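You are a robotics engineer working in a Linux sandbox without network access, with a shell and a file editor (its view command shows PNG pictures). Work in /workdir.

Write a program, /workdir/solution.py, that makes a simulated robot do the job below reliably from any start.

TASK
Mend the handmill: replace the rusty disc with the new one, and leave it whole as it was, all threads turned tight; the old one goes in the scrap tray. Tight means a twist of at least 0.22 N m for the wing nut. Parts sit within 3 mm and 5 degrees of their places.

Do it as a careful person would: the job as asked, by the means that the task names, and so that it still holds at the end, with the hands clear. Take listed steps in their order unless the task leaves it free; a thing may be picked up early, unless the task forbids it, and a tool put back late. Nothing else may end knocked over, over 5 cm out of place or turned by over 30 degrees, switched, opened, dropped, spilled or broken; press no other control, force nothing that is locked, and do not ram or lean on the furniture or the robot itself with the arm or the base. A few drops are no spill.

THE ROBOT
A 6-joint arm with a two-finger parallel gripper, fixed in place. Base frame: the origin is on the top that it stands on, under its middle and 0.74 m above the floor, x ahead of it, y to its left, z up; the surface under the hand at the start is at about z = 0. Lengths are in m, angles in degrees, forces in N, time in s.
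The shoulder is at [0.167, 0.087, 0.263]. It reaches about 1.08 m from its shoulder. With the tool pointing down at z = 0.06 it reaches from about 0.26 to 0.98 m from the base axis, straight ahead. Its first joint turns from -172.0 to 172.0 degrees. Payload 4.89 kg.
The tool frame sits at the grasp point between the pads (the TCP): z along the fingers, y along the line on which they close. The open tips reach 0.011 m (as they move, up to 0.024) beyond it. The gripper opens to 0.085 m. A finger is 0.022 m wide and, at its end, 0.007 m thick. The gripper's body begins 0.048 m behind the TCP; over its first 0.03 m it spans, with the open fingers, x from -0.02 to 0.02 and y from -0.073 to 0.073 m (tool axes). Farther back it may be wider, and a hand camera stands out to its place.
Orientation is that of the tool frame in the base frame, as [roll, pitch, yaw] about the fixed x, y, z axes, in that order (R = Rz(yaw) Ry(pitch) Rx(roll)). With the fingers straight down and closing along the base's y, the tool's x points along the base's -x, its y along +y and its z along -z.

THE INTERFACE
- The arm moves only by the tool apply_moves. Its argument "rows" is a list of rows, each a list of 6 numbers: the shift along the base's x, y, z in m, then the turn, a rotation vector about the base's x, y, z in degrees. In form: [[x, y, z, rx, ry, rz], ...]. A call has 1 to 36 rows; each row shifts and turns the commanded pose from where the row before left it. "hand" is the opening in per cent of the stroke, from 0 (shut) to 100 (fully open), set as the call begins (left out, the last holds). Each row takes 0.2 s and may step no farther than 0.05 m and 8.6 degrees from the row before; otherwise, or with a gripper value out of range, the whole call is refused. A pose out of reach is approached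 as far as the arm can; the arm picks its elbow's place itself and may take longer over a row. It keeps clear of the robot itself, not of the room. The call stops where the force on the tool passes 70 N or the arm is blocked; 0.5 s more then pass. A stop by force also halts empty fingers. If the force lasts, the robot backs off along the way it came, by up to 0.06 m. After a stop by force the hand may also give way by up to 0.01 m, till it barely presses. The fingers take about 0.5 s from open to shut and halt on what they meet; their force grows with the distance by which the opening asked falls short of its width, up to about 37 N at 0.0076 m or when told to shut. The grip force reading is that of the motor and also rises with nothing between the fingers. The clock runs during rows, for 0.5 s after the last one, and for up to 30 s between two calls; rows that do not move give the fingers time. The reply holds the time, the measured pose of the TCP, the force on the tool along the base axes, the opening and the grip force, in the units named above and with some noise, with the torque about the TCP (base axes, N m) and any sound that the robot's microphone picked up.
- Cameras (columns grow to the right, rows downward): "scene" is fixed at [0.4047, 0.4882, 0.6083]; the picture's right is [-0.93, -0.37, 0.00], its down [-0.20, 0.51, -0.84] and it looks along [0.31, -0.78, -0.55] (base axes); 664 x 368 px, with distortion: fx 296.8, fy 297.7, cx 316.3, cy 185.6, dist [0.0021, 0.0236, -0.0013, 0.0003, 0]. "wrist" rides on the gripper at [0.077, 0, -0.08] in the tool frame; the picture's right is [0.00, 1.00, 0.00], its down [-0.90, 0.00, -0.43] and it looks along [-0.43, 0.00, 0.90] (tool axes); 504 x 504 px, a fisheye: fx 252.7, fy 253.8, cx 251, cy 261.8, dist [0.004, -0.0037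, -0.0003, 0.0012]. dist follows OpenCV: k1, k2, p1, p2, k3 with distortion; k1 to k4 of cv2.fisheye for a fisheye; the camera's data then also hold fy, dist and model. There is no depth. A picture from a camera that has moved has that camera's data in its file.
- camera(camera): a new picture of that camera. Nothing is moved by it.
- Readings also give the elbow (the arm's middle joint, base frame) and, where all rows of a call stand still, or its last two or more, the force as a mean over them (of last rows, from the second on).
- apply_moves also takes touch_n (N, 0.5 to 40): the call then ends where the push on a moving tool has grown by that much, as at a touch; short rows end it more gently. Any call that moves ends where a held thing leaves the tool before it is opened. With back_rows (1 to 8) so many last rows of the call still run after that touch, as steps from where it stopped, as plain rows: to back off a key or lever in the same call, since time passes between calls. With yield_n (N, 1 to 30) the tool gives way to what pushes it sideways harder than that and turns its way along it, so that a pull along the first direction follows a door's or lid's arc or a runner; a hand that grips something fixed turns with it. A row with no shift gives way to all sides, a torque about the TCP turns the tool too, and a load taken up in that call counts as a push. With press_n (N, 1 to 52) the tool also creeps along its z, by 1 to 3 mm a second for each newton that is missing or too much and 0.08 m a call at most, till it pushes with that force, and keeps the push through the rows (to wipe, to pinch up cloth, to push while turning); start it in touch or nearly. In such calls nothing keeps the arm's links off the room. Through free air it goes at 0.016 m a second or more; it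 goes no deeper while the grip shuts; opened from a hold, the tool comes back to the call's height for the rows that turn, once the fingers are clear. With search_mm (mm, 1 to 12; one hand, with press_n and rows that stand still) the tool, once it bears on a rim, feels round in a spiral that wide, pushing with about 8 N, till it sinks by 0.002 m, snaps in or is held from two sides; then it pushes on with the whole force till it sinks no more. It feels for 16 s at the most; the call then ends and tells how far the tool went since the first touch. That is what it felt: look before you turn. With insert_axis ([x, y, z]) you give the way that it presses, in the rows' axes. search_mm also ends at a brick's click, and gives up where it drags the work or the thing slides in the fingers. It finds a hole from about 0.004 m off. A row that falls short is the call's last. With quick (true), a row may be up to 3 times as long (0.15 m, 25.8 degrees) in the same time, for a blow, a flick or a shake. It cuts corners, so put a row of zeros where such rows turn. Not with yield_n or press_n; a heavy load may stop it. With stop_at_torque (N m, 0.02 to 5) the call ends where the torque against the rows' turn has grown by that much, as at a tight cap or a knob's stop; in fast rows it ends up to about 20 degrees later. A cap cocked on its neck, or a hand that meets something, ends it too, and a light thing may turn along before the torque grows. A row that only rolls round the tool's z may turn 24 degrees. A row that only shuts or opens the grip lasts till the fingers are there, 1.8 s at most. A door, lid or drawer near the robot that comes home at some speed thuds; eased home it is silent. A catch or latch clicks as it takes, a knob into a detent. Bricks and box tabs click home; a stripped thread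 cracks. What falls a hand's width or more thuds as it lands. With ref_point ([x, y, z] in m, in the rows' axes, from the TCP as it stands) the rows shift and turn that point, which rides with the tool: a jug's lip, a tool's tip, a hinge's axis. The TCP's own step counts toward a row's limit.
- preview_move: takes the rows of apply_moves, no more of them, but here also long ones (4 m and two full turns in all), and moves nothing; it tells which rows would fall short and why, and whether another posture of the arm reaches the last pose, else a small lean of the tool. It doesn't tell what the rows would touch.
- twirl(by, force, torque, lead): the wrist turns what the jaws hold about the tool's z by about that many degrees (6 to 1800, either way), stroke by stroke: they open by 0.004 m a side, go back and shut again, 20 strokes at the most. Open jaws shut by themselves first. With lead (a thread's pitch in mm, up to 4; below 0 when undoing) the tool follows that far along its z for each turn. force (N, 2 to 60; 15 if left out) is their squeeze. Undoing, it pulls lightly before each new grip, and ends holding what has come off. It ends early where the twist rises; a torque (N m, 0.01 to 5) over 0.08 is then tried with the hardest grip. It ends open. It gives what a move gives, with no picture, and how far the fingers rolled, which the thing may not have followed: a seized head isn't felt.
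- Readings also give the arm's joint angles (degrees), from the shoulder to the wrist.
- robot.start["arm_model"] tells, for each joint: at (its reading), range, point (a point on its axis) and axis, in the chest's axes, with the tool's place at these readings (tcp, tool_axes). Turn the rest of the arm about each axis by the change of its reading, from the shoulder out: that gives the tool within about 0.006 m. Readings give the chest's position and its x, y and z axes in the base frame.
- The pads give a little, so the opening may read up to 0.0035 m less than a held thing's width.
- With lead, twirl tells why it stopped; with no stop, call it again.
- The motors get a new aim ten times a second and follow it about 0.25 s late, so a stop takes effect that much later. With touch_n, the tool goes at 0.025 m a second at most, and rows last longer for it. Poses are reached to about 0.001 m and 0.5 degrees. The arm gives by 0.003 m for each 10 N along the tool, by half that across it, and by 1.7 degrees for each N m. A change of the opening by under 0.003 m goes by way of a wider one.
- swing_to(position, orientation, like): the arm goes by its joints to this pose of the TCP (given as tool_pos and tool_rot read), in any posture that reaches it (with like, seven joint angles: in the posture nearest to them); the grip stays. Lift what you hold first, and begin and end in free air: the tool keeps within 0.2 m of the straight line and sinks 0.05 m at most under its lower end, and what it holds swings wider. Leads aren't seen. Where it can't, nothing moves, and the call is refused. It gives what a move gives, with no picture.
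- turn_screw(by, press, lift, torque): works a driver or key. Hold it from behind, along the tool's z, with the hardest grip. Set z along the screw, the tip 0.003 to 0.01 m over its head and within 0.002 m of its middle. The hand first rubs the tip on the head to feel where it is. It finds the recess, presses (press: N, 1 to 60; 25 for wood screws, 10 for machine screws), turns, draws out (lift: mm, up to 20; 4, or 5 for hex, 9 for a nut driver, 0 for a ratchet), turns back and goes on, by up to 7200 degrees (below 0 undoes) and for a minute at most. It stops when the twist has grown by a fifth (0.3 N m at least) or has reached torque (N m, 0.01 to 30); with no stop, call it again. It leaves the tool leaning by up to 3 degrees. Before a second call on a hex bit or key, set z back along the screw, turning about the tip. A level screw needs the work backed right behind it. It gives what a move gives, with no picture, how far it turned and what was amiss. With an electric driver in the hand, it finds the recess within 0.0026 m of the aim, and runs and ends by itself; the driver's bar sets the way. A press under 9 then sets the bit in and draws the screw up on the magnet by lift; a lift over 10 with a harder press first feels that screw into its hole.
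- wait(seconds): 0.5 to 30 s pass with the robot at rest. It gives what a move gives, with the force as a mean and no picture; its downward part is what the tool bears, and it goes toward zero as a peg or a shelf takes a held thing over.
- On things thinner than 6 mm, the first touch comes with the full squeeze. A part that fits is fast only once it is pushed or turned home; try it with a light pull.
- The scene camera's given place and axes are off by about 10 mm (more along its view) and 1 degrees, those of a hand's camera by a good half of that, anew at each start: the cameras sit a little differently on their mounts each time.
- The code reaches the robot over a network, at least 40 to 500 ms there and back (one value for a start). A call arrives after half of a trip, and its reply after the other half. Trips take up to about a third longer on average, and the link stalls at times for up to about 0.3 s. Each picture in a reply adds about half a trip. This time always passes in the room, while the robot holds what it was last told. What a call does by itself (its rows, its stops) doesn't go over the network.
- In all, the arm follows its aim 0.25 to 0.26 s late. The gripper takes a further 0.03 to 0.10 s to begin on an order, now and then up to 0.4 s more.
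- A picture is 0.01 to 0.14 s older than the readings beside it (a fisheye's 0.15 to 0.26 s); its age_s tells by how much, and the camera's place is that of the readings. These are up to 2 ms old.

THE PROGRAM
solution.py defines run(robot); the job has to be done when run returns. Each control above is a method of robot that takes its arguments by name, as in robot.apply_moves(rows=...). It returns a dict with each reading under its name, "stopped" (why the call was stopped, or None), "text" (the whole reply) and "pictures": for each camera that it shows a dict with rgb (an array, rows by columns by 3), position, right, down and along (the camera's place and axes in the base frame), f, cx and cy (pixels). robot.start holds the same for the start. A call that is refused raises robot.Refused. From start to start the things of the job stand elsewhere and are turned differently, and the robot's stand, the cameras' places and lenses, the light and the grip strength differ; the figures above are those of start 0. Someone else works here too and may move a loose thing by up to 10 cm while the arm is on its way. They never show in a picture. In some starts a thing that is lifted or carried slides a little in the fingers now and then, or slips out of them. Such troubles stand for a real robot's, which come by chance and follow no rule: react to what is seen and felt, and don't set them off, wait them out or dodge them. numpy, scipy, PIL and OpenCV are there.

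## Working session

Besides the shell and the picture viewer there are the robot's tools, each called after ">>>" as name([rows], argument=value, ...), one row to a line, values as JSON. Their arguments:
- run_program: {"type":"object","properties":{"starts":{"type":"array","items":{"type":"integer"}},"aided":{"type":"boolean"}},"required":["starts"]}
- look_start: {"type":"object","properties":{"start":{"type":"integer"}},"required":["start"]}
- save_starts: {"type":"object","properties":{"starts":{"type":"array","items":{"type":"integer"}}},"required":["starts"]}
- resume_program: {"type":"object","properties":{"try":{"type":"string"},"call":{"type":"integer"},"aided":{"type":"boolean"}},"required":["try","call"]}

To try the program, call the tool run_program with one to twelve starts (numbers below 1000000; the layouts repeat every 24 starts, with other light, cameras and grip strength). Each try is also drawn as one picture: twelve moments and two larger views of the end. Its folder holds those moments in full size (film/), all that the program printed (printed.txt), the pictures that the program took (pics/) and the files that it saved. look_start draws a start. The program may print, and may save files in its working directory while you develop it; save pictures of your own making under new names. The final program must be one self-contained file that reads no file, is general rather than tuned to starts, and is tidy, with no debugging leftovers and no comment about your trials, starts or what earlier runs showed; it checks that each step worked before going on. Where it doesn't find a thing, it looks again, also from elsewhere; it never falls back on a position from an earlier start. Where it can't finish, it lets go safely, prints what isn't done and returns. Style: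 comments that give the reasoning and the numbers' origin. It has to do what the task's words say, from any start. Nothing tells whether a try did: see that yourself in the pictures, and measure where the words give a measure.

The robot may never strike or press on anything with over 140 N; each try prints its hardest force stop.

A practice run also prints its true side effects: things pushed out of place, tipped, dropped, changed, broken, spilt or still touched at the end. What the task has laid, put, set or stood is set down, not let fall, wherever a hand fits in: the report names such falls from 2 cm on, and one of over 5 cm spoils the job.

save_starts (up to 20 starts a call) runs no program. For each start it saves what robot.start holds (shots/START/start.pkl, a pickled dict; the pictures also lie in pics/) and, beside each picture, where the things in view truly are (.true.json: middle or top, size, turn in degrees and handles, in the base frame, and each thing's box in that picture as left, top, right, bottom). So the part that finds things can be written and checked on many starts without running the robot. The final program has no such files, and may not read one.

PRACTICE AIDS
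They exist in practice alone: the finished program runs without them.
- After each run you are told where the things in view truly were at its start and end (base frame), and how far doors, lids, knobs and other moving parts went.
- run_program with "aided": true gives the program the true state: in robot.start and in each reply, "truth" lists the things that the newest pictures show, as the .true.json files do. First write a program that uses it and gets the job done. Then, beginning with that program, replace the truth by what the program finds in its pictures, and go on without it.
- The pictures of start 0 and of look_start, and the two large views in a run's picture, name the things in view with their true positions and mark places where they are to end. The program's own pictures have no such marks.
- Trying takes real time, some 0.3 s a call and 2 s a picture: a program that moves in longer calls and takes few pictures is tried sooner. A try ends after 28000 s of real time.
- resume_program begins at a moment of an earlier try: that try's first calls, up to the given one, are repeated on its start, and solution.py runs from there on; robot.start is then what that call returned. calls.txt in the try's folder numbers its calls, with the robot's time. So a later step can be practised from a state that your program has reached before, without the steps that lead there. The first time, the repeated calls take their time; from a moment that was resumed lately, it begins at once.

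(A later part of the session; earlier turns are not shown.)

>>> run_program(starts=[120,121,122,123,125,128,130,131,134,135,138,141], aided=true)

```text
start 120: the program ran to its end; ended at 950 s after 630 calls; force stops 0; side effects: none; picture: runs/026_start120/film.png
truly, at the start (base frame, m): handmill body middle [0.326, -0.073, 0.07], turned -172.0 degrees; new disc middle [0.732, 0.078, 0.023], turned 100.0 degrees; mill yoke middle [0.325, -0.064, 0.117], turned -172.0 degrees; wing nut middle [0.388, -0.054, 0.14], turned -172.0 degrees; wing nut middle [0.261, -0.073, 0.14], turned -172.0 degrees; rusty disc middle [0.325, -0.064, 0.099], turned -172.0 degrees; scrap tray top [0.109, -0.283, 0.004], turned -164.0 degrees; mill leaflet middle [0.314, -0.506, 0.133], turned -136.0 degrees
truly, at the end (base frame, m): handmill body middle [0.328, -0.071, 0.07], turned -171.0 degrees; new disc middle [0.326, -0.061, 0.099], turned 95.0 degrees; mill yoke middle [0.327, -0.061, 0.117], turned -171.0 degrees; wing nut middle [0.39, -0.051, 0.14], turned -171.0 degrees; wing nut middle [0.263, -0.071, 0.14], turned -8.0 degrees; rusty disc middle [0.115, -0.277, 0.017], turned 31.0 degrees; scrap tray top [0.109, -0.283, 0.004], turned -164.0 degrees; mill parts board middle [0.669, 0.076, 0.005], turned -113.0 degrees
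The mill is mended.
t 950.3 calls 630

start 121: the program ran to its end; ended at 935 s after 513 calls; force stops 0; side effects: none; picture: runs/026_start121/film.png
truly, at the start (base frame, m): handmill body middle [0.446, -0.07, 0.07], turned -76.0 degrees; new disc middle [0.297, 0.171, 0.023], turned 9.0 degrees; mill yoke middle [0.436, -0.072, 0.117], turned -76.0 degrees; wing nut middle [0.421, -0.01, 0.14], turned -76.0 degrees; wing nut middle [0.451, -0.134, 0.14], turned -76.0 degrees; rusty disc middle [0.436, -0.072, 0.099], turned -76.0 degrees; scrap tray top [0.624, -0.293, 0.004], turned -63.0 degrees; scrap tray middle [0.624, -0.293, 0.014], turned -63.0 degrees; mill leaflet middle [0.794, -0.006, 0.133], turned -45.0 degrees
truly, at the end (base frame, m): handmill body middle [0.445, -0.069, 0.07], turned -76.0 degrees; new disc middle [0.436, -0.072, 0.099], turned 14.0 degrees; mill yoke middle [0.436, -0.073, 0.117], turned -76.0 degrees; wing nut middle [0.421, -0.01, 0.14], turned -162.0 degrees; wing nut middle [0.451, -0.134, 0.14], turned 168.0 degrees; rusty disc middle [0.624, -0.292, 0.017], turned -60.0 degrees; scrap tray top [0.624, -0.293, 0.004], turned -63.0 degrees; scrap tray middle [0.624, -0.293, 0.014], turned -63.0 degrees; mill leaflet middle [0.794, -0.006, 0.133], turned -45.0 degrees
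The mill is mended.
t 934.9 calls 513

start 122: the program ran to its end; ended at 907 s after 529 calls; force stops 0; side effects: none; picture: runs/026_start122/film.png
truly, at the start (base frame, m): handmill body middle [0.164, 0.495, 0.07], turned 45.0 degrees; new disc middle [0.041, 0.358, 0.013], turned 9.0 degrees; mill yoke middle [0.171, 0.488, 0.117], turned 45.0 degrees; wing nut middle [0.126, 0.443, 0.14], turned 45.0 degrees; wing nut middle [0.217, 0.533, 0.14], turned 45.0 degrees; rusty disc middle [0.171, 0.488, 0.099], turned 45.0 degrees; scrap tray top [0.333, 0.689, 0.004], turned 18.0 degrees
truly, at the end (base frame, m): handmill body middle [0.164, 0.494, 0.07], turned 45.0 degrees; new disc middle [0.171, 0.487, 0.099], turned 44.0 degrees; mill yoke middle [0.172, 0.487, 0.117], turned 45.0 degrees; wing nut middle [0.125, 0.442, 0.14], turned 105.0 degrees; wing nut middle [0.241, 0.428, 0.028], turned 5.0 degrees; rusty disc middle [0.332, 0.687, 0.017], turned 39.0 degrees; scrap tray top [0.332, 0.689, 0.004], turned 18.0 degrees; scrap tray middle [0.332, 0.689, 0.014], turned 18.0 degrees
Stopped, as the wing nut cannot be found. Not done: screw a wing nut tight, leave the mill whole in its place.
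t 906.5 calls 529

start 123: the program ran to its end; ended at 916 s after 558 calls; force stops 0; side effects: none; picture: runs/026_start123/film.png
truly, at the start (base frame, m): handmill body middle [0.275, -0.312, 0.07], turned -92.0 degrees; new disc middle [0.403, -0.05, 0.023], turned -170.0 degrees; mill yoke middle [0.265, -0.312, 0.117], turned -92.0 degrees; wing nut middle [0.268, -0.248, 0.14], turned -92.0 degrees; wing nut middle [0.262, -0.376, 0.14], turned -92.0 degrees; rusty disc middle [0.265, -0.312, 0.099], turned -92.0 degrees; scrap tray top [0.219, -0.594, 0.004], turned -61.0 degrees; mill parts board middle [0.294, -0.02, 0.005], turned -83.0 degrees
truly, at the end (base frame, m): handmill body middle [0.275, -0.311, 0.07], turned -92.0 degrees; new disc middle [0.265, -0.311, 0.099], turned 179.0 degrees; mill yoke middle [0.265, -0.312, 0.117], turned -92.0 degrees; wing nut middle [0.267, -0.247, 0.14], turned -39.0 degrees; wing nut middle [0.263, -0.375, 0.14], turned 140.0 degrees; rusty disc middle [0.219, -0.593, 0.017], turned -90.0 degrees; scrap tray top [0.219, -0.594, 0.004], turned -61.0 degrees; mill leaflet middle [0.568, -0.525, 0.133], turned -94.0 degrees; scrap tray middle [0.219, -0.594, 0.014], turned -61.0 degrees
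The mill is mended.
t 915.5 calls 558

start 125: the program ran to its end; ended at 539 s after 372 calls; force stops 0; side effects: cm worn was dropped, not set down; picture: runs/026_start125/film.png
truly, at the start (base frame, m): handmill body middle [0.342, 0.011, 0.07], turned -165.0 degrees; new disc middle [0.558, 0.185, 0.022], turned -28.0 degrees; mill yoke middle [0.339, 0.02, 0.117], turned -165.0 degrees; wing nut middle [0.401, 0.037, 0.14], turned -165.0 degrees; wing nut middle [0.277, 0.004, 0.14], turned -165.0 degrees; rusty disc middle [0.339, 0.02, 0.099], turned -165.0 degrees; scrap tray top [0.214, -0.245, 0.004], turned -144.0 degrees; mill leaflet middle [0.408, -0.38, 0.133], turned -133.0 degrees
truly, at the end (base frame, m): handmill body middle [0.367, 0.013, 0.07], turned -169.0 degrees; new disc middle [0.558, 0.185, 0.022], turned -28.0 degrees; mill yoke middle [0.602, -0.035, 0.039], turned -160.0 degrees; wing nut middle [0.503, 0.304, 0.022], turned -78.0 degrees; wing nut middle [0.597, 0.314, 0.022], turned -96.0 degrees; rusty disc middle [0.255, -0.237, 0.029], turned 155.0 degrees; scrap tray top [0.214, -0.245, 0.004], turned -144.0 degrees; mill leaflet middle [0.408, -0.38, 0.133], turned -133.0 degrees; scrap tray middle [0.214, -0.245, 0.014], turned -144.0 degrees
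Stopped, as the rusty disc would not go where it should. Not done: scrap the rusty disc, fit the new disc, put the yoke back, screw a wing nut tight, screw a wing nut tight, leave the mill whole in its place.
t 539.4 calls 372

start 128: the program ran to its end; ended at 897 s after 577 calls; force stops 0; side effects: none; picture: runs/026_start128/film.png
truly, at the start (base frame, m): handmill body middle [0.359, -0.212, 0.07], turned 142.0 degrees; new disc middle [0.771, -0.344, 0.023], turned -100.0 degrees; mill yoke middle [0.365, -0.204, 0.117], turned 142.0 degrees; wing nut middle [0.415, -0.244, 0.14], turned 142.0 degrees; wing nut middle [0.314, -0.165, 0.14], turned 142.0 degrees; rusty disc middle [0.365, -0.204, 0.099], turned 142.0 degrees; scrap tray top [0.071, -0.278, 0.004], turned -170.0 degrees
truly, at the end (base frame, m): handmill body middle [0.358, -0.212, 0.07], turned 142.0 degrees; new disc middle [0.364, -0.204, 0.099], turned -126.0 degrees; mill yoke middle [0.364, -0.204, 0.117], turned 142.0 degrees; wing nut middle [0.415, -0.243, 0.14], turned 164.0 degrees; wing nut middle [0.314, -0.165, 0.14], turned 163.0 degrees; rusty disc middle [0.1, -0.291, 0.017], turned -161.0 degrees; scrap tray top [0.071, -0.278, 0.004], turned -170.0 degrees; scrap tray middle [0.071, -0.278, 0.014], turned -170.0 degrees
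The mill is mended.
t 896.7 calls 577

start 130: the program ran to its end; ended at 424 s after 279 calls; force stops 0; side effects: none; picture: runs/026_start130/film.png
truly, at the start (base frame, m): handmill body middle [0.371, -0.293, 0.07], turned -158.0 degrees; new disc middle [0.67, -0.317, 0.023], turned 24.0 degrees; mill yoke middle [0.368, -0.283, 0.117], turned -158.0 degrees; wing nut middle [0.427, -0.26, 0.14], turned -158.0 degrees; wing nut middle [0.308, -0.307, 0.14], turned -158.0 degrees; rusty disc middle [0.368, -0.283, 0.099], turned -158.0 degrees; scrap tray top [0.117, -0.284, 0.004], turned -165.0 degrees; mill leaflet middle [0.089, -0.579, 0.133], turned 180.0 degrees; scrap tray middle [0.117, -0.284, 0.014], turned -165.0 degrees
truly, at the end (base frame, m): handmill body middle [0.371, -0.292, 0.07], turned -159.0 degrees; new disc middle [0.67, -0.317, 0.023], turned 24.0 degrees; mill yoke middle [0.367, -0.283, 0.117], turned -159.0 degrees; wing nut middle [0.618, -0.204, 0.022], turned -137.0 degrees; wing nut middle [0.507, -0.265, 0.008], turned 68.0 degrees; rusty disc middle [0.367, -0.283, 0.099], turned -159.0 degrees; scrap tray top [0.117, -0.284, 0.004], turned -165.0 degrees; scrap tray middle [0.117, -0.284, 0.014], turned -165.0 degrees; mill leaflet middle [0.089, -0.579, 0.133], turned 180.0 degrees
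Stopped, as the wing nut cannot be found. Not done: take a wing nut off, take the yoke off, scrap the rusty disc, fit the new disc, put the yoke back, screw a wing nut tight, screw a wing nut tight, leave the mill whole in its place.
t 424.2 calls 279

start 131: the program ran to its end; ended at 379 s after 236 calls; force stops 0; side effects: none; picture: runs/026_start131/film.png
truly, at the start (base frame, m): handmill body middle [0.41, 0.21, 0.07], turned 27.0 degrees; new disc middle [0.072, 0.412, 0.023], turned -52.0 degrees; mill yoke middle [0.414, 0.201, 0.117], turned 27.0 degrees; wing nut middle [0.357, 0.173, 0.14], turned 27.0 degrees; wing nut middle [0.472, 0.23, 0.14], turned 27.0 degrees; rusty disc middle [0.414, 0.201, 0.099], turned 27.0 degrees; scrap tray top [0.674, 0.231, 0.004], turned 17.0 degrees
truly, at the end (base frame, m): handmill body middle [0.409, 0.21, 0.07], turned 26.0 degrees; new disc middle [0.072, 0.412, 0.023], turned -52.0 degrees; mill yoke middle [0.414, 0.201, 0.117], turned 26.0 degrees; wing nut middle [0.604, 0.048, 0.012], turned 60.0 degrees; wing nut middle [0.694, 0.108, 0.012], turned -151.0 degrees; rusty disc middle [0.414, 0.201, 0.099], turned 26.0 degrees; scrap tray top [0.674, 0.231, 0.004], turned 17.0 degrees; scrap tray middle [0.674, 0.231, 0.014], turned 17.0 degrees
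Stopped, as the wing nut would not go where it should. Not done: take a wing nut off, take the yoke off, scrap the rusty disc, fit the new disc, put the yoke back, screw a wing nut tight, screw a wing nut tight, leave the mill whole in its place.
t 379.2 calls 236

start 134: the program ran to its end; ended at 848 s after 546 calls; force stops 0; side effects: none; picture: runs/026_start134/film.png
truly, at the start (base frame, m): handmill body middle [0.268, -0.346, 0.07], turned -70.0 degrees; new disc middle [0.427, -0.024, 0.023], turned 69.0 degrees; mill yoke middle [0.258, -0.35, 0.117], turned -70.0 degrees; wing nut middle [0.236, -0.289, 0.14], turned -70.0 degrees; wing nut middle [0.28, -0.41, 0.14], turned -70.0 degrees; rusty disc middle [0.258, -0.35, 0.099], turned -70.0 degrees; scrap tray top [0.212, -0.626, 0.004], turned -73.0 degrees; mill parts board middle [0.402, -0.002, 0.005], turned -98.0 degrees
truly, at the end (base frame, m): handmill body middle [0.266, -0.34, 0.07], turned -70.0 degrees; new disc middle [0.256, -0.344, 0.099], turned 16.0 degrees; mill yoke middle [0.258, -0.344, 0.117], turned -70.0 degrees; wing nut middle [0.234, -0.284, 0.14], turned -44.0 degrees; wing nut middle [0.279, -0.404, 0.14], turned -36.0 degrees; rusty disc middle [0.213, -0.627, 0.017], turned -104.0 degrees; scrap tray top [0.212, -0.626, 0.004], turned -73.0 degrees; scrap tray middle [0.212, -0.626, 0.014], turned -73.0 degrees; mill leaflet middle [0.564, -0.628, 0.133], turned -94.0 degrees
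The mill is mended.
t 847.5 calls 546

start 135: the program ran to its end; ended at 607 s after 445 calls; force stops 0; side effects: none; picture: runs/026_start135/film.png
truly, at the start (base frame, m): handmill body middle [0.349, -0.082, 0.07], turned -135.0 degrees; new disc middle [0.566, -0.002, 0.013], turned 45.0 degrees; mill yoke middle [0.342, -0.075, 0.117], turned -135.0 degrees; wing nut middle [0.387, -0.03, 0.14], turned -135.0 degrees; wing nut middle [0.297, -0.121, 0.14], turned -135.0 degrees; rusty disc middle [0.342, -0.075, 0.099], turned -135.0 degrees; scrap tray top [0.21, -0.269, 0.004], turned -155.0 degrees; mill leaflet middle [0.442, -0.358, 0.133], turned -132.0 degrees
truly, at the end (base frame, m): handmill body middle [0.348, -0.08, 0.07], turned -135.0 degrees; new disc middle [0.342, -0.073, 0.099], turned 45.0 degrees; mill yoke middle [0.475, -0.048, 0.028], turned -101.0 degrees; wing nut middle [0.619, 0.151, 0.022], turned -102.0 degrees; wing nut middle [0.585, 0.242, 0.022], turned 89.0 degrees; rusty disc middle [0.208, -0.271, 0.017], turned 180.0 degrees; scrap tray top [0.21, -0.269, 0.004], turned -155.0 degrees; mill leaflet middle [0.442, -0.358, 0.133], turned -132.0 degrees; mill parts board middle [0.633, 0.273, 0.005], turned -150.0 degrees
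Stopped, as the yoke cannot be found. Not done: put the yoke back, screw a wing nut tight, screw a wing nut tight, leave the mill whole in its place.
t 606.5 calls 445

start 138: the program ran to its end; ended at 859 s after 583 calls; force stops 0; side effects: none; picture: runs/026_start138/film.png
truly, at the start (base frame, m): handmill body middle [0.425, -0.317, 0.07], turned 180.0 degrees; new disc middle [0.669, -0.339, 0.023], turned 36.0 degrees; mill yoke middle [0.425, -0.307, 0.117], turned 180.0 degrees; wing nut middle [0.489, -0.307, 0.14], turned 180.0 degrees; wing nut middle [0.361, -0.307, 0.14], turned 180.0 degrees; rusty disc middle [0.425, -0.307, 0.099], turned 180.0 degrees; scrap tray top [0.147, -0.286, 0.004], turned -145.0 degrees; scrap tray middle [0.147, -0.286, 0.014], turned -145.0 degrees
truly, at the end (base frame, m): handmill body middle [0.424, -0.316, 0.07], turned 180.0 degrees; new disc middle [0.425, -0.306, 0.099], turned -1.0 degrees; mill yoke middle [0.424, -0.307, 0.117], turned 180.0 degrees; wing nut middle [0.489, -0.307, 0.14], turned 168.0 degrees; wing nut middle [0.361, -0.306, 0.14], turned -25.0 degrees; rusty disc middle [0.147, -0.288, 0.017], turned 90.0 degrees; scrap tray top [0.147, -0.286, 0.004], turned -145.0 degrees; scrap tray middle [0.147, -0.286, 0.014], turned -145.0 degrees; mill leaflet middle [0.048, -0.555, 0.133], turned 172.0 degrees
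The mill is mended.
t 858.7 calls 583

start 141: the program ran to its end; ended at 979 s after 573 calls; force stops 0; side effects: none; picture: runs/026_start141/film.png
truly, at the start (base frame, m): handmill body middle [0.478, -0.142, 0.07], turned -80.0 degrees; new disc middle [0.437, 0.183, 0.023], turned 99.0 degrees; mill yoke middle [0.468, -0.144, 0.117], turned -80.0 degrees; wing nut middle [0.457, -0.081, 0.14], turned -80.0 degrees; wing nut middle [0.479, -0.207, 0.14], turned -80.0 degrees; rusty disc middle [0.468, -0.144, 0.099], turned -80.0 degrees; scrap tray top [0.722, -0.327, 0.004], turned -52.0 degrees
truly, at the end (base frame, m): handmill body middle [0.477, -0.142, 0.07], turned -79.0 degrees; new disc middle [0.467, -0.143, 0.099], turned 101.0 degrees; mill yoke middle [0.467, -0.143, 0.117], turned -79.0 degrees; wing nut middle [0.455, -0.081, 0.14], turned -170.0 degrees; wing nut middle [0.479, -0.206, 0.14], turned -4.0 degrees; rusty disc middle [0.72, -0.328, 0.017], turned -60.0 degrees; scrap tray top [0.722, -0.327, 0.004], turned -52.0 degrees; scrap tray middle [0.722, -0.327, 0.014], turned -52.0 degrees
The mill is mended.
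t 978.5 calls 573
```

```bash
cd /workdir/runs; for s in 125 131; do echo "=== $s"; grep -v "^  #" 026_start$s/log.txt | grep -v "^    fit" | cut -c1-170 | tail -42; done; echo; grep -h -E "DROPPED|lose:" 026_start*/log.txt | cut -c1-130 | grep -A1 DROPPED | grep -v "^--" | awk '/DROPPED/{d=$0;next}{print substr(d,9), "=>", $0}' | sed 's/ lose: [a-z ]*//' | cut -c1-190
```

```text
=== 125
398s sits_well: yoke True held <0.5 0.0 90.2 y90.0 t180.0> share 0.83 held:err [-0.3  0.7  0.6] yaw 0.3 truetilt 0
398s free_place: [602. -36.   0.]
408s set_down: yoke True
408s park: yoke True
408s move: yoke 
413s locate_mill: <363.4 22.4 0.0 y-168.9 t0.0> err [-1.7  0.1 -0. ] 0.1
419s close_on: rusty disc True
421s take: rusty disc True
423s locate_tray:  
DROPPED rusty disc in scrap.set_down.travel row 24/25 at [ 220.  -240.4   65.7]
432s set_down RAISED Slipped 
432s scrap RAISED Slipped 
433s lose: rusty disc [([0.22, -0.24, 0.017], 151.0, 0)]
440s make_out: <351.4 34.4 86.0 y0.0 t0.0> -0.01
444s make_out: <217.7 -240.0 0.0 y0.0 t0.0> 0.44
451s make_out: <219.9 -239.3 5.0 y0.0 t0.0> 0.92
451s locate: rusty disc <219.9 -239.3 5.0 y0.0 t0.0> err [-0.1  0.7  1. ] yaw -16.0 truetilt 0
459s close_on: rusty disc True
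461s take: rusty disc True
DROPPED rusty disc in scrap.locate_tray.look_at.travel row 9/36 at [ 272.  -224.2  211.6]
466s locate_tray RAISED Slipped 
466s scrap RAISED Slipped 
467s lose: rusty disc [([0.255, -0.237, 0.029], 155.0, 16)]
473s make_out: <254.9 -241.3 10.0 y0.0 t0.0> 0.74
476s make_out: <254.9 -241.3 10.0 y0.0 t0.0> 0.75
476s locate: rusty disc <254.9 -241.3 10.0 y0.0 t0.0> err [-0.1 -4.3 -6. ] yaw -20.0 truetilt 16
486s close_on: rusty disc False
486s take: rusty disc False
492s make_out: <254.9 -241.3 10.0 y0.0 t0.0> 0.74
492s locate: rusty disc <254.9 -241.3 10.0 y0.0 t0.0> err [-0.1 -4.3 -6. ] yaw -20.0 truetilt 16
503s close_on: rusty disc False
503s take: rusty disc False
509s make_out: <254.9 -241.3 10.0 y0.0 t0.0> 0.75
509s locate: rusty disc <254.9 -241.3 10.0 y0.0 t0.0> err [-0.1 -4.3 -6. ] yaw -20.0 truetilt 16
519s close_on: rusty disc False
519s take: rusty disc False
525s make_out: <254.9 -241.3 10.0 y0.0 t0.0> 0.74
525s locate: rusty disc <254.9 -241.3 10.0 y0.0 t0.0> err [-0.1 -4.3 -6. ] yaw -20.0 truetilt 16
535s close_on: rusty disc False
535s take: rusty disc False
535s move RAISED Stuck the rusty disc would not go where it should
539s withdraw:  
=== 131
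171s park: wing nut True
171s move: wing nut 
177s locate_mill: <412.6 201.0 0.0 y26.3 t0.0> err [-0.6 -0.5 -0. ] 0.3
180s nut_on: <470.1 229.0 127.5 y28.3 t0.0> err [-0.9 -1.  -0.5] yaw 2.3 truetilt 0
293s unscrew: wing nut True
293s sits_well: wing nut True held <0.0 0.0 25.5 y90.0 t180.0> share 0.81 held:err [ 0.4  0.2 -1.1] yaw -2.2 truetilt 0
293s free_place: [344. 437.   0.]
293s free_place: [699.  67.   0.]
DROPPED wing nut in park.set_down.travel row 21/26 at [700.   65.6 150. ]
302s set_down RAISED Slipped 
302s park RAISED Slipped 
303s lose: wing nut [([0.604, 0.048, 0.012], 60.0, 0), ([0.697, 0.111, 0.012], -151.0, 180)]
309s make_out: <471.3 226.8 135.8 y96.3 t0.0> 0.18
309s make_out: <462.2 188.4 135.8 y72.7 t0.0> 0.11
314s make_out: <602.9 48.5 2.9 y60.0 t0.0> 0.76
314s make_out: <697.7 109.2 6.1 y15.2 t0.0> 0.49
318s make_out: <603.9 48.0 2.3 y60.0 t0.0> 0.86
318s make_out: <696.2 109.9 10.8 y33.2 t0.0> 0.51
318s locate: wing nut <696.2 109.9 10.8 y33.2 t0.0> err [-0.8 -1.1 10.8] yaw 4.2 truetilt 180
327s close_on: wing nut False
327s take: wing nut False
331s make_out: <603.9 48.2 2.3 y60.1 t0.0> 0.86
331s make_out: <695.6 109.5 11.8 y29.4 t0.0> 0.59
331s locate: wing nut <695.6 109.5 11.8 y29.4 t0.0> 
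340s close_on: wing nut False
340s take: wing nut False
343s make_out: <694.6 109.1 10.4 y29.4 t0.0> 0.59
343s locate: wing nut <694.6 109.1 10.4 y29.4 t0.0> err [-1.4 -0.9 10.4] yaw -0.6 truetilt 180
352s close_on: wing nut False
352s take: wing nut False
355s make_out: <603.0 48.0 1.1 y60.1 t0.0> 0.88
355s make_out: <694.1 108.6 10.5 y29.0 t0.0> 0.56
355s locate: wing nut <694.1 108.6 10.5 y29.0 t0.0> err [-0.9 -0.4 10.5] yaw -1.0 truetilt 180
364s close_on: wing nut False
364s take: wing nut False
368s make_out: <603.8 48.2 2.2 y60.0 t0.0> 0.87
368s make_out: <693.9 108.4 10.7 y29.4 t0.0> 0.57
368s locate: wing nut <693.9 108.4 10.7 y29.4 t0.0> 
376s close_on: wing nut False
376s take: wing nut False
376s move RAISED Stuck the wing nut would not go where it should
379s withdraw:  

new disc in take row 3/4 at [734.1  78.9  66.7] => 425s[([0.734, 0.077, 0.023], 100.0, 0)]
wing nut in take row 4/4 at [593.6 150.6  64. ] => 680s[([0.417, -0.065, 0.14], -174.0, 0), ([0.592, 0.15, 0.022], -88.0, 0)]
wing nut in screw_on.start_thread.travel row 5/34 at [610.5 183.7 175.8] => 751s[([0.417, -0.065, 0.14], -174.0, 0), ([0.609, 0.177, 0.022], 81.0, 0)]
yoke in fit_part.travel row 3/19 at [ 358.3 -303.5  207. ] => 483s[([0.359, -0.304, 0.039], -100.0, 0)]
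yoke in fit_part.travel row 1/19 at [ 358.8 -304.   172. ] => 512s[([0.358, -0.304, 0.039], -100.0, 0)]
rusty disc in scrap.locate_tray.look_at.travel row 18/18 at [278.2 716.3 250.6] => 395s[([0.307, 0.698, 0.017], 40.0, 0)]
rusty disc in take row 2/4 at [307.3 698.2  54. ] => 426s[([0.307, 0.699, 0.017], 39.0, 0)]
wing nut in screw_on.start_thread.travel row 3/32 at [485.5 606.5 126.3] => 620s[([0.486, 0.607, 0.012], 120.0, 0), ([0.24, 0.285, 0.012], 97.0, 0)]
wing nut in screw_on.start_thread.travel row 2/8 at [221.1 526.8 249.4] => 821s[([0.125, 0.442, 0.14], 105.0, 0), ([0.241, 0.428, 0.028], 5.0, 90)]
new disc in take row 3/4 at [402.2 -48.3  66. ] => 398s[([0.402, -0.049, 0.023], -170.0, 0)]
new disc in fit_part.travel row 2/26 at [411.  -51.8 113.2] => 447s[([0.41, -0.053, 0.023], -170.0, 0)]
yoke in take row 10/10 at [ 538.7 -165.1  156.3] => 522s[([0.54, -0.166, 0.039], -38.0, 0)]
yoke in fit_part.travel row 22/22 at [ 512.8 -185.6  248.8] => 550s[([0.516, -0.146, 0.039], -47.0, 0)]
yoke in park.set_down.travel row 1/22 at [363.1  22.9 200.9] => 386s[([0.364, 0.023, 0.117], -169.0, 0)]
rusty disc in scrap.set_down.travel row 24/25 at [ 220.  -240.4   65.7] => 433s[([0.22, -0.24, 0.017], 151.0, 0)]
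rusty disc in scrap.locate_tray.look_at.travel row 9/36 at [ 272.  -224.2  211.6] => 467s[([0.255, -0.237, 0.029], 155.0, 16)]
wing nut in unscrew row 4/5 at [ 314.1 -164.8  182.2] => 294s[([0.631, -0.21, 0.022], -140.0, 0), ([0.314, -0.165, 0.148], -161.0, 0)]
yoke in take row 8/10 at [ 364.5 -203.7  220.2] => 351s[([0.365, -0.204, 0.117], 142.0, 0)]
rusty disc in take row 2/4 at [ 364.4 -204.9  135.8] => 390s[([0.365, -0.205, 0.099], 142.0, 0)]
rusty disc in take row 3/4 at [ 364.2 -205.5  141.7] => 406s[([0.365, -0.204, 0.099], 141.0, 0)]
wing nut in screw_on.start_thread.travel row 33/34 at [ 313.5 -164.4  185.2] => 726s[([0.415, -0.243, 0.14], 163.0, 0), ([0.314, -0.165, 0.148], 20.0, 0)]
wing nut in park.set_down.travel row 14/33 at [ 516.1 -297.4  250.2] => 297s[([0.618, -0.204, 0.022], -137.0, 0), ([0.516, -0.297, 0.012], 27.0, 0)]
wing nut in park.set_down.travel row 2/28 at [ 515.3 -297.   101.3] => 335s[([0.618, -0.204, 0.022], -137.0, 0), ([0.507, -0.265, 0.008], 68.0, 90)]
wing nut in park.set_down.travel row 21/26 at [700.   65.6 150. ] => 303s[([0.604, 0.048, 0.012], 60.0, 0), ([0.697, 0.111, 0.012], -151.0, 180)]
wing nut in unscrew row 4/5 at [ 278.  -403.9  182.4] => 295s[([0.508, 0.066, 0.022], 60.0, 0), ([0.278, -0.404, 0.148], 10.0, 0)]
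rusty disc in take row 4/4 at [ 255.3 -343.8  149.9] => 376s[([0.256, -0.344, 0.099], -70.0, 0)]
new disc in fit_part.travel row 15/30 at [ 405.  -194.5  251.2] => 433s[([0.452, -0.204, 0.065], 47.0, 4)]
wing nut in take row 2/4 at [509.1  65.2  48.6] => 541s[([0.49, -0.052, 0.022], 46.0, 0), ([0.334, -0.577, 0.012], -180.0, 0)]
yoke in park.set_down.travel row 7/22 at [464.4 -18.1 250.3] => 326s[([0.455, -0.027, 0.05], -111.0, 10)]
new disc in fit_part.travel row 10/23 at [524.6 -10.  248.2] => 417s[([0.526, -0.01, 0.013], 35.0, 0)]
new disc in take row 2/4 at [525.4 -10.6  50. ] => 445s[([0.525, -0.01, 0.013], 35.0, 0)]
yoke in fit_part.travel row 18/21 at [363.9 -67.3 253.3] => 515s[([0.475, -0.048, 0.028], -101.0, 76)]
wing nut in park.set_down.travel row 15/22 at [ 653.6 -213.9  201. ] => 157s[([0.654, -0.214, 0.022], -130.0, 0), ([0.361, -0.307, 0.14], 180.0, 0)]
wing nut in take row 4/4 at [ 653.3 -214.1   65.8] => 190s[([0.654, -0.215, 0.022], -130.0, 0), ([0.361, -0.307, 0.14], 180.0, 0)]
wing nut in park.set_down.travel row 4/9 at [ 655.  -213.4  125.3] => 206s[([0.654, -0.213, 0.022], -135.0, 0), ([0.361, -0.307, 0.14], 180.0, 0)]
new disc in fit_part.travel row 20/25 at [ 425.8 -306.8  225.8] => 468s[([0.425, -0.306, 0.099], -1.0, 0)]
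wing nut in unscrew row 3/5 at [455.9 -81.4 181.4] => 180s[([0.455, -0.08, 0.148], 49.0, 0), ([0.479, -0.206, 0.14], -79.0, 0)]
wing nut in park.set_down.travel row 28/31 at [625.6 145.5 102.8] => 364s[([0.551, 0.085, 0.012], 80.0, 0), ([0.626, 0.145, 0.012], 76.0, 0)]
yoke in take row 7/10 at [ 468.3 -142.7  214.3] => 425s[([0.467, -0.144, 0.117], -79.0, 0)]
new disc in take row 3/4 at [435.5 184.   66.6] => 511s[([0.435, 0.183, 0.023], 99.0, 0)]
new disc in take row 3/4 at [435.  182.7  65.2] => 561s[([0.436, 0.183, 0.023], 99.0, 0)]
```

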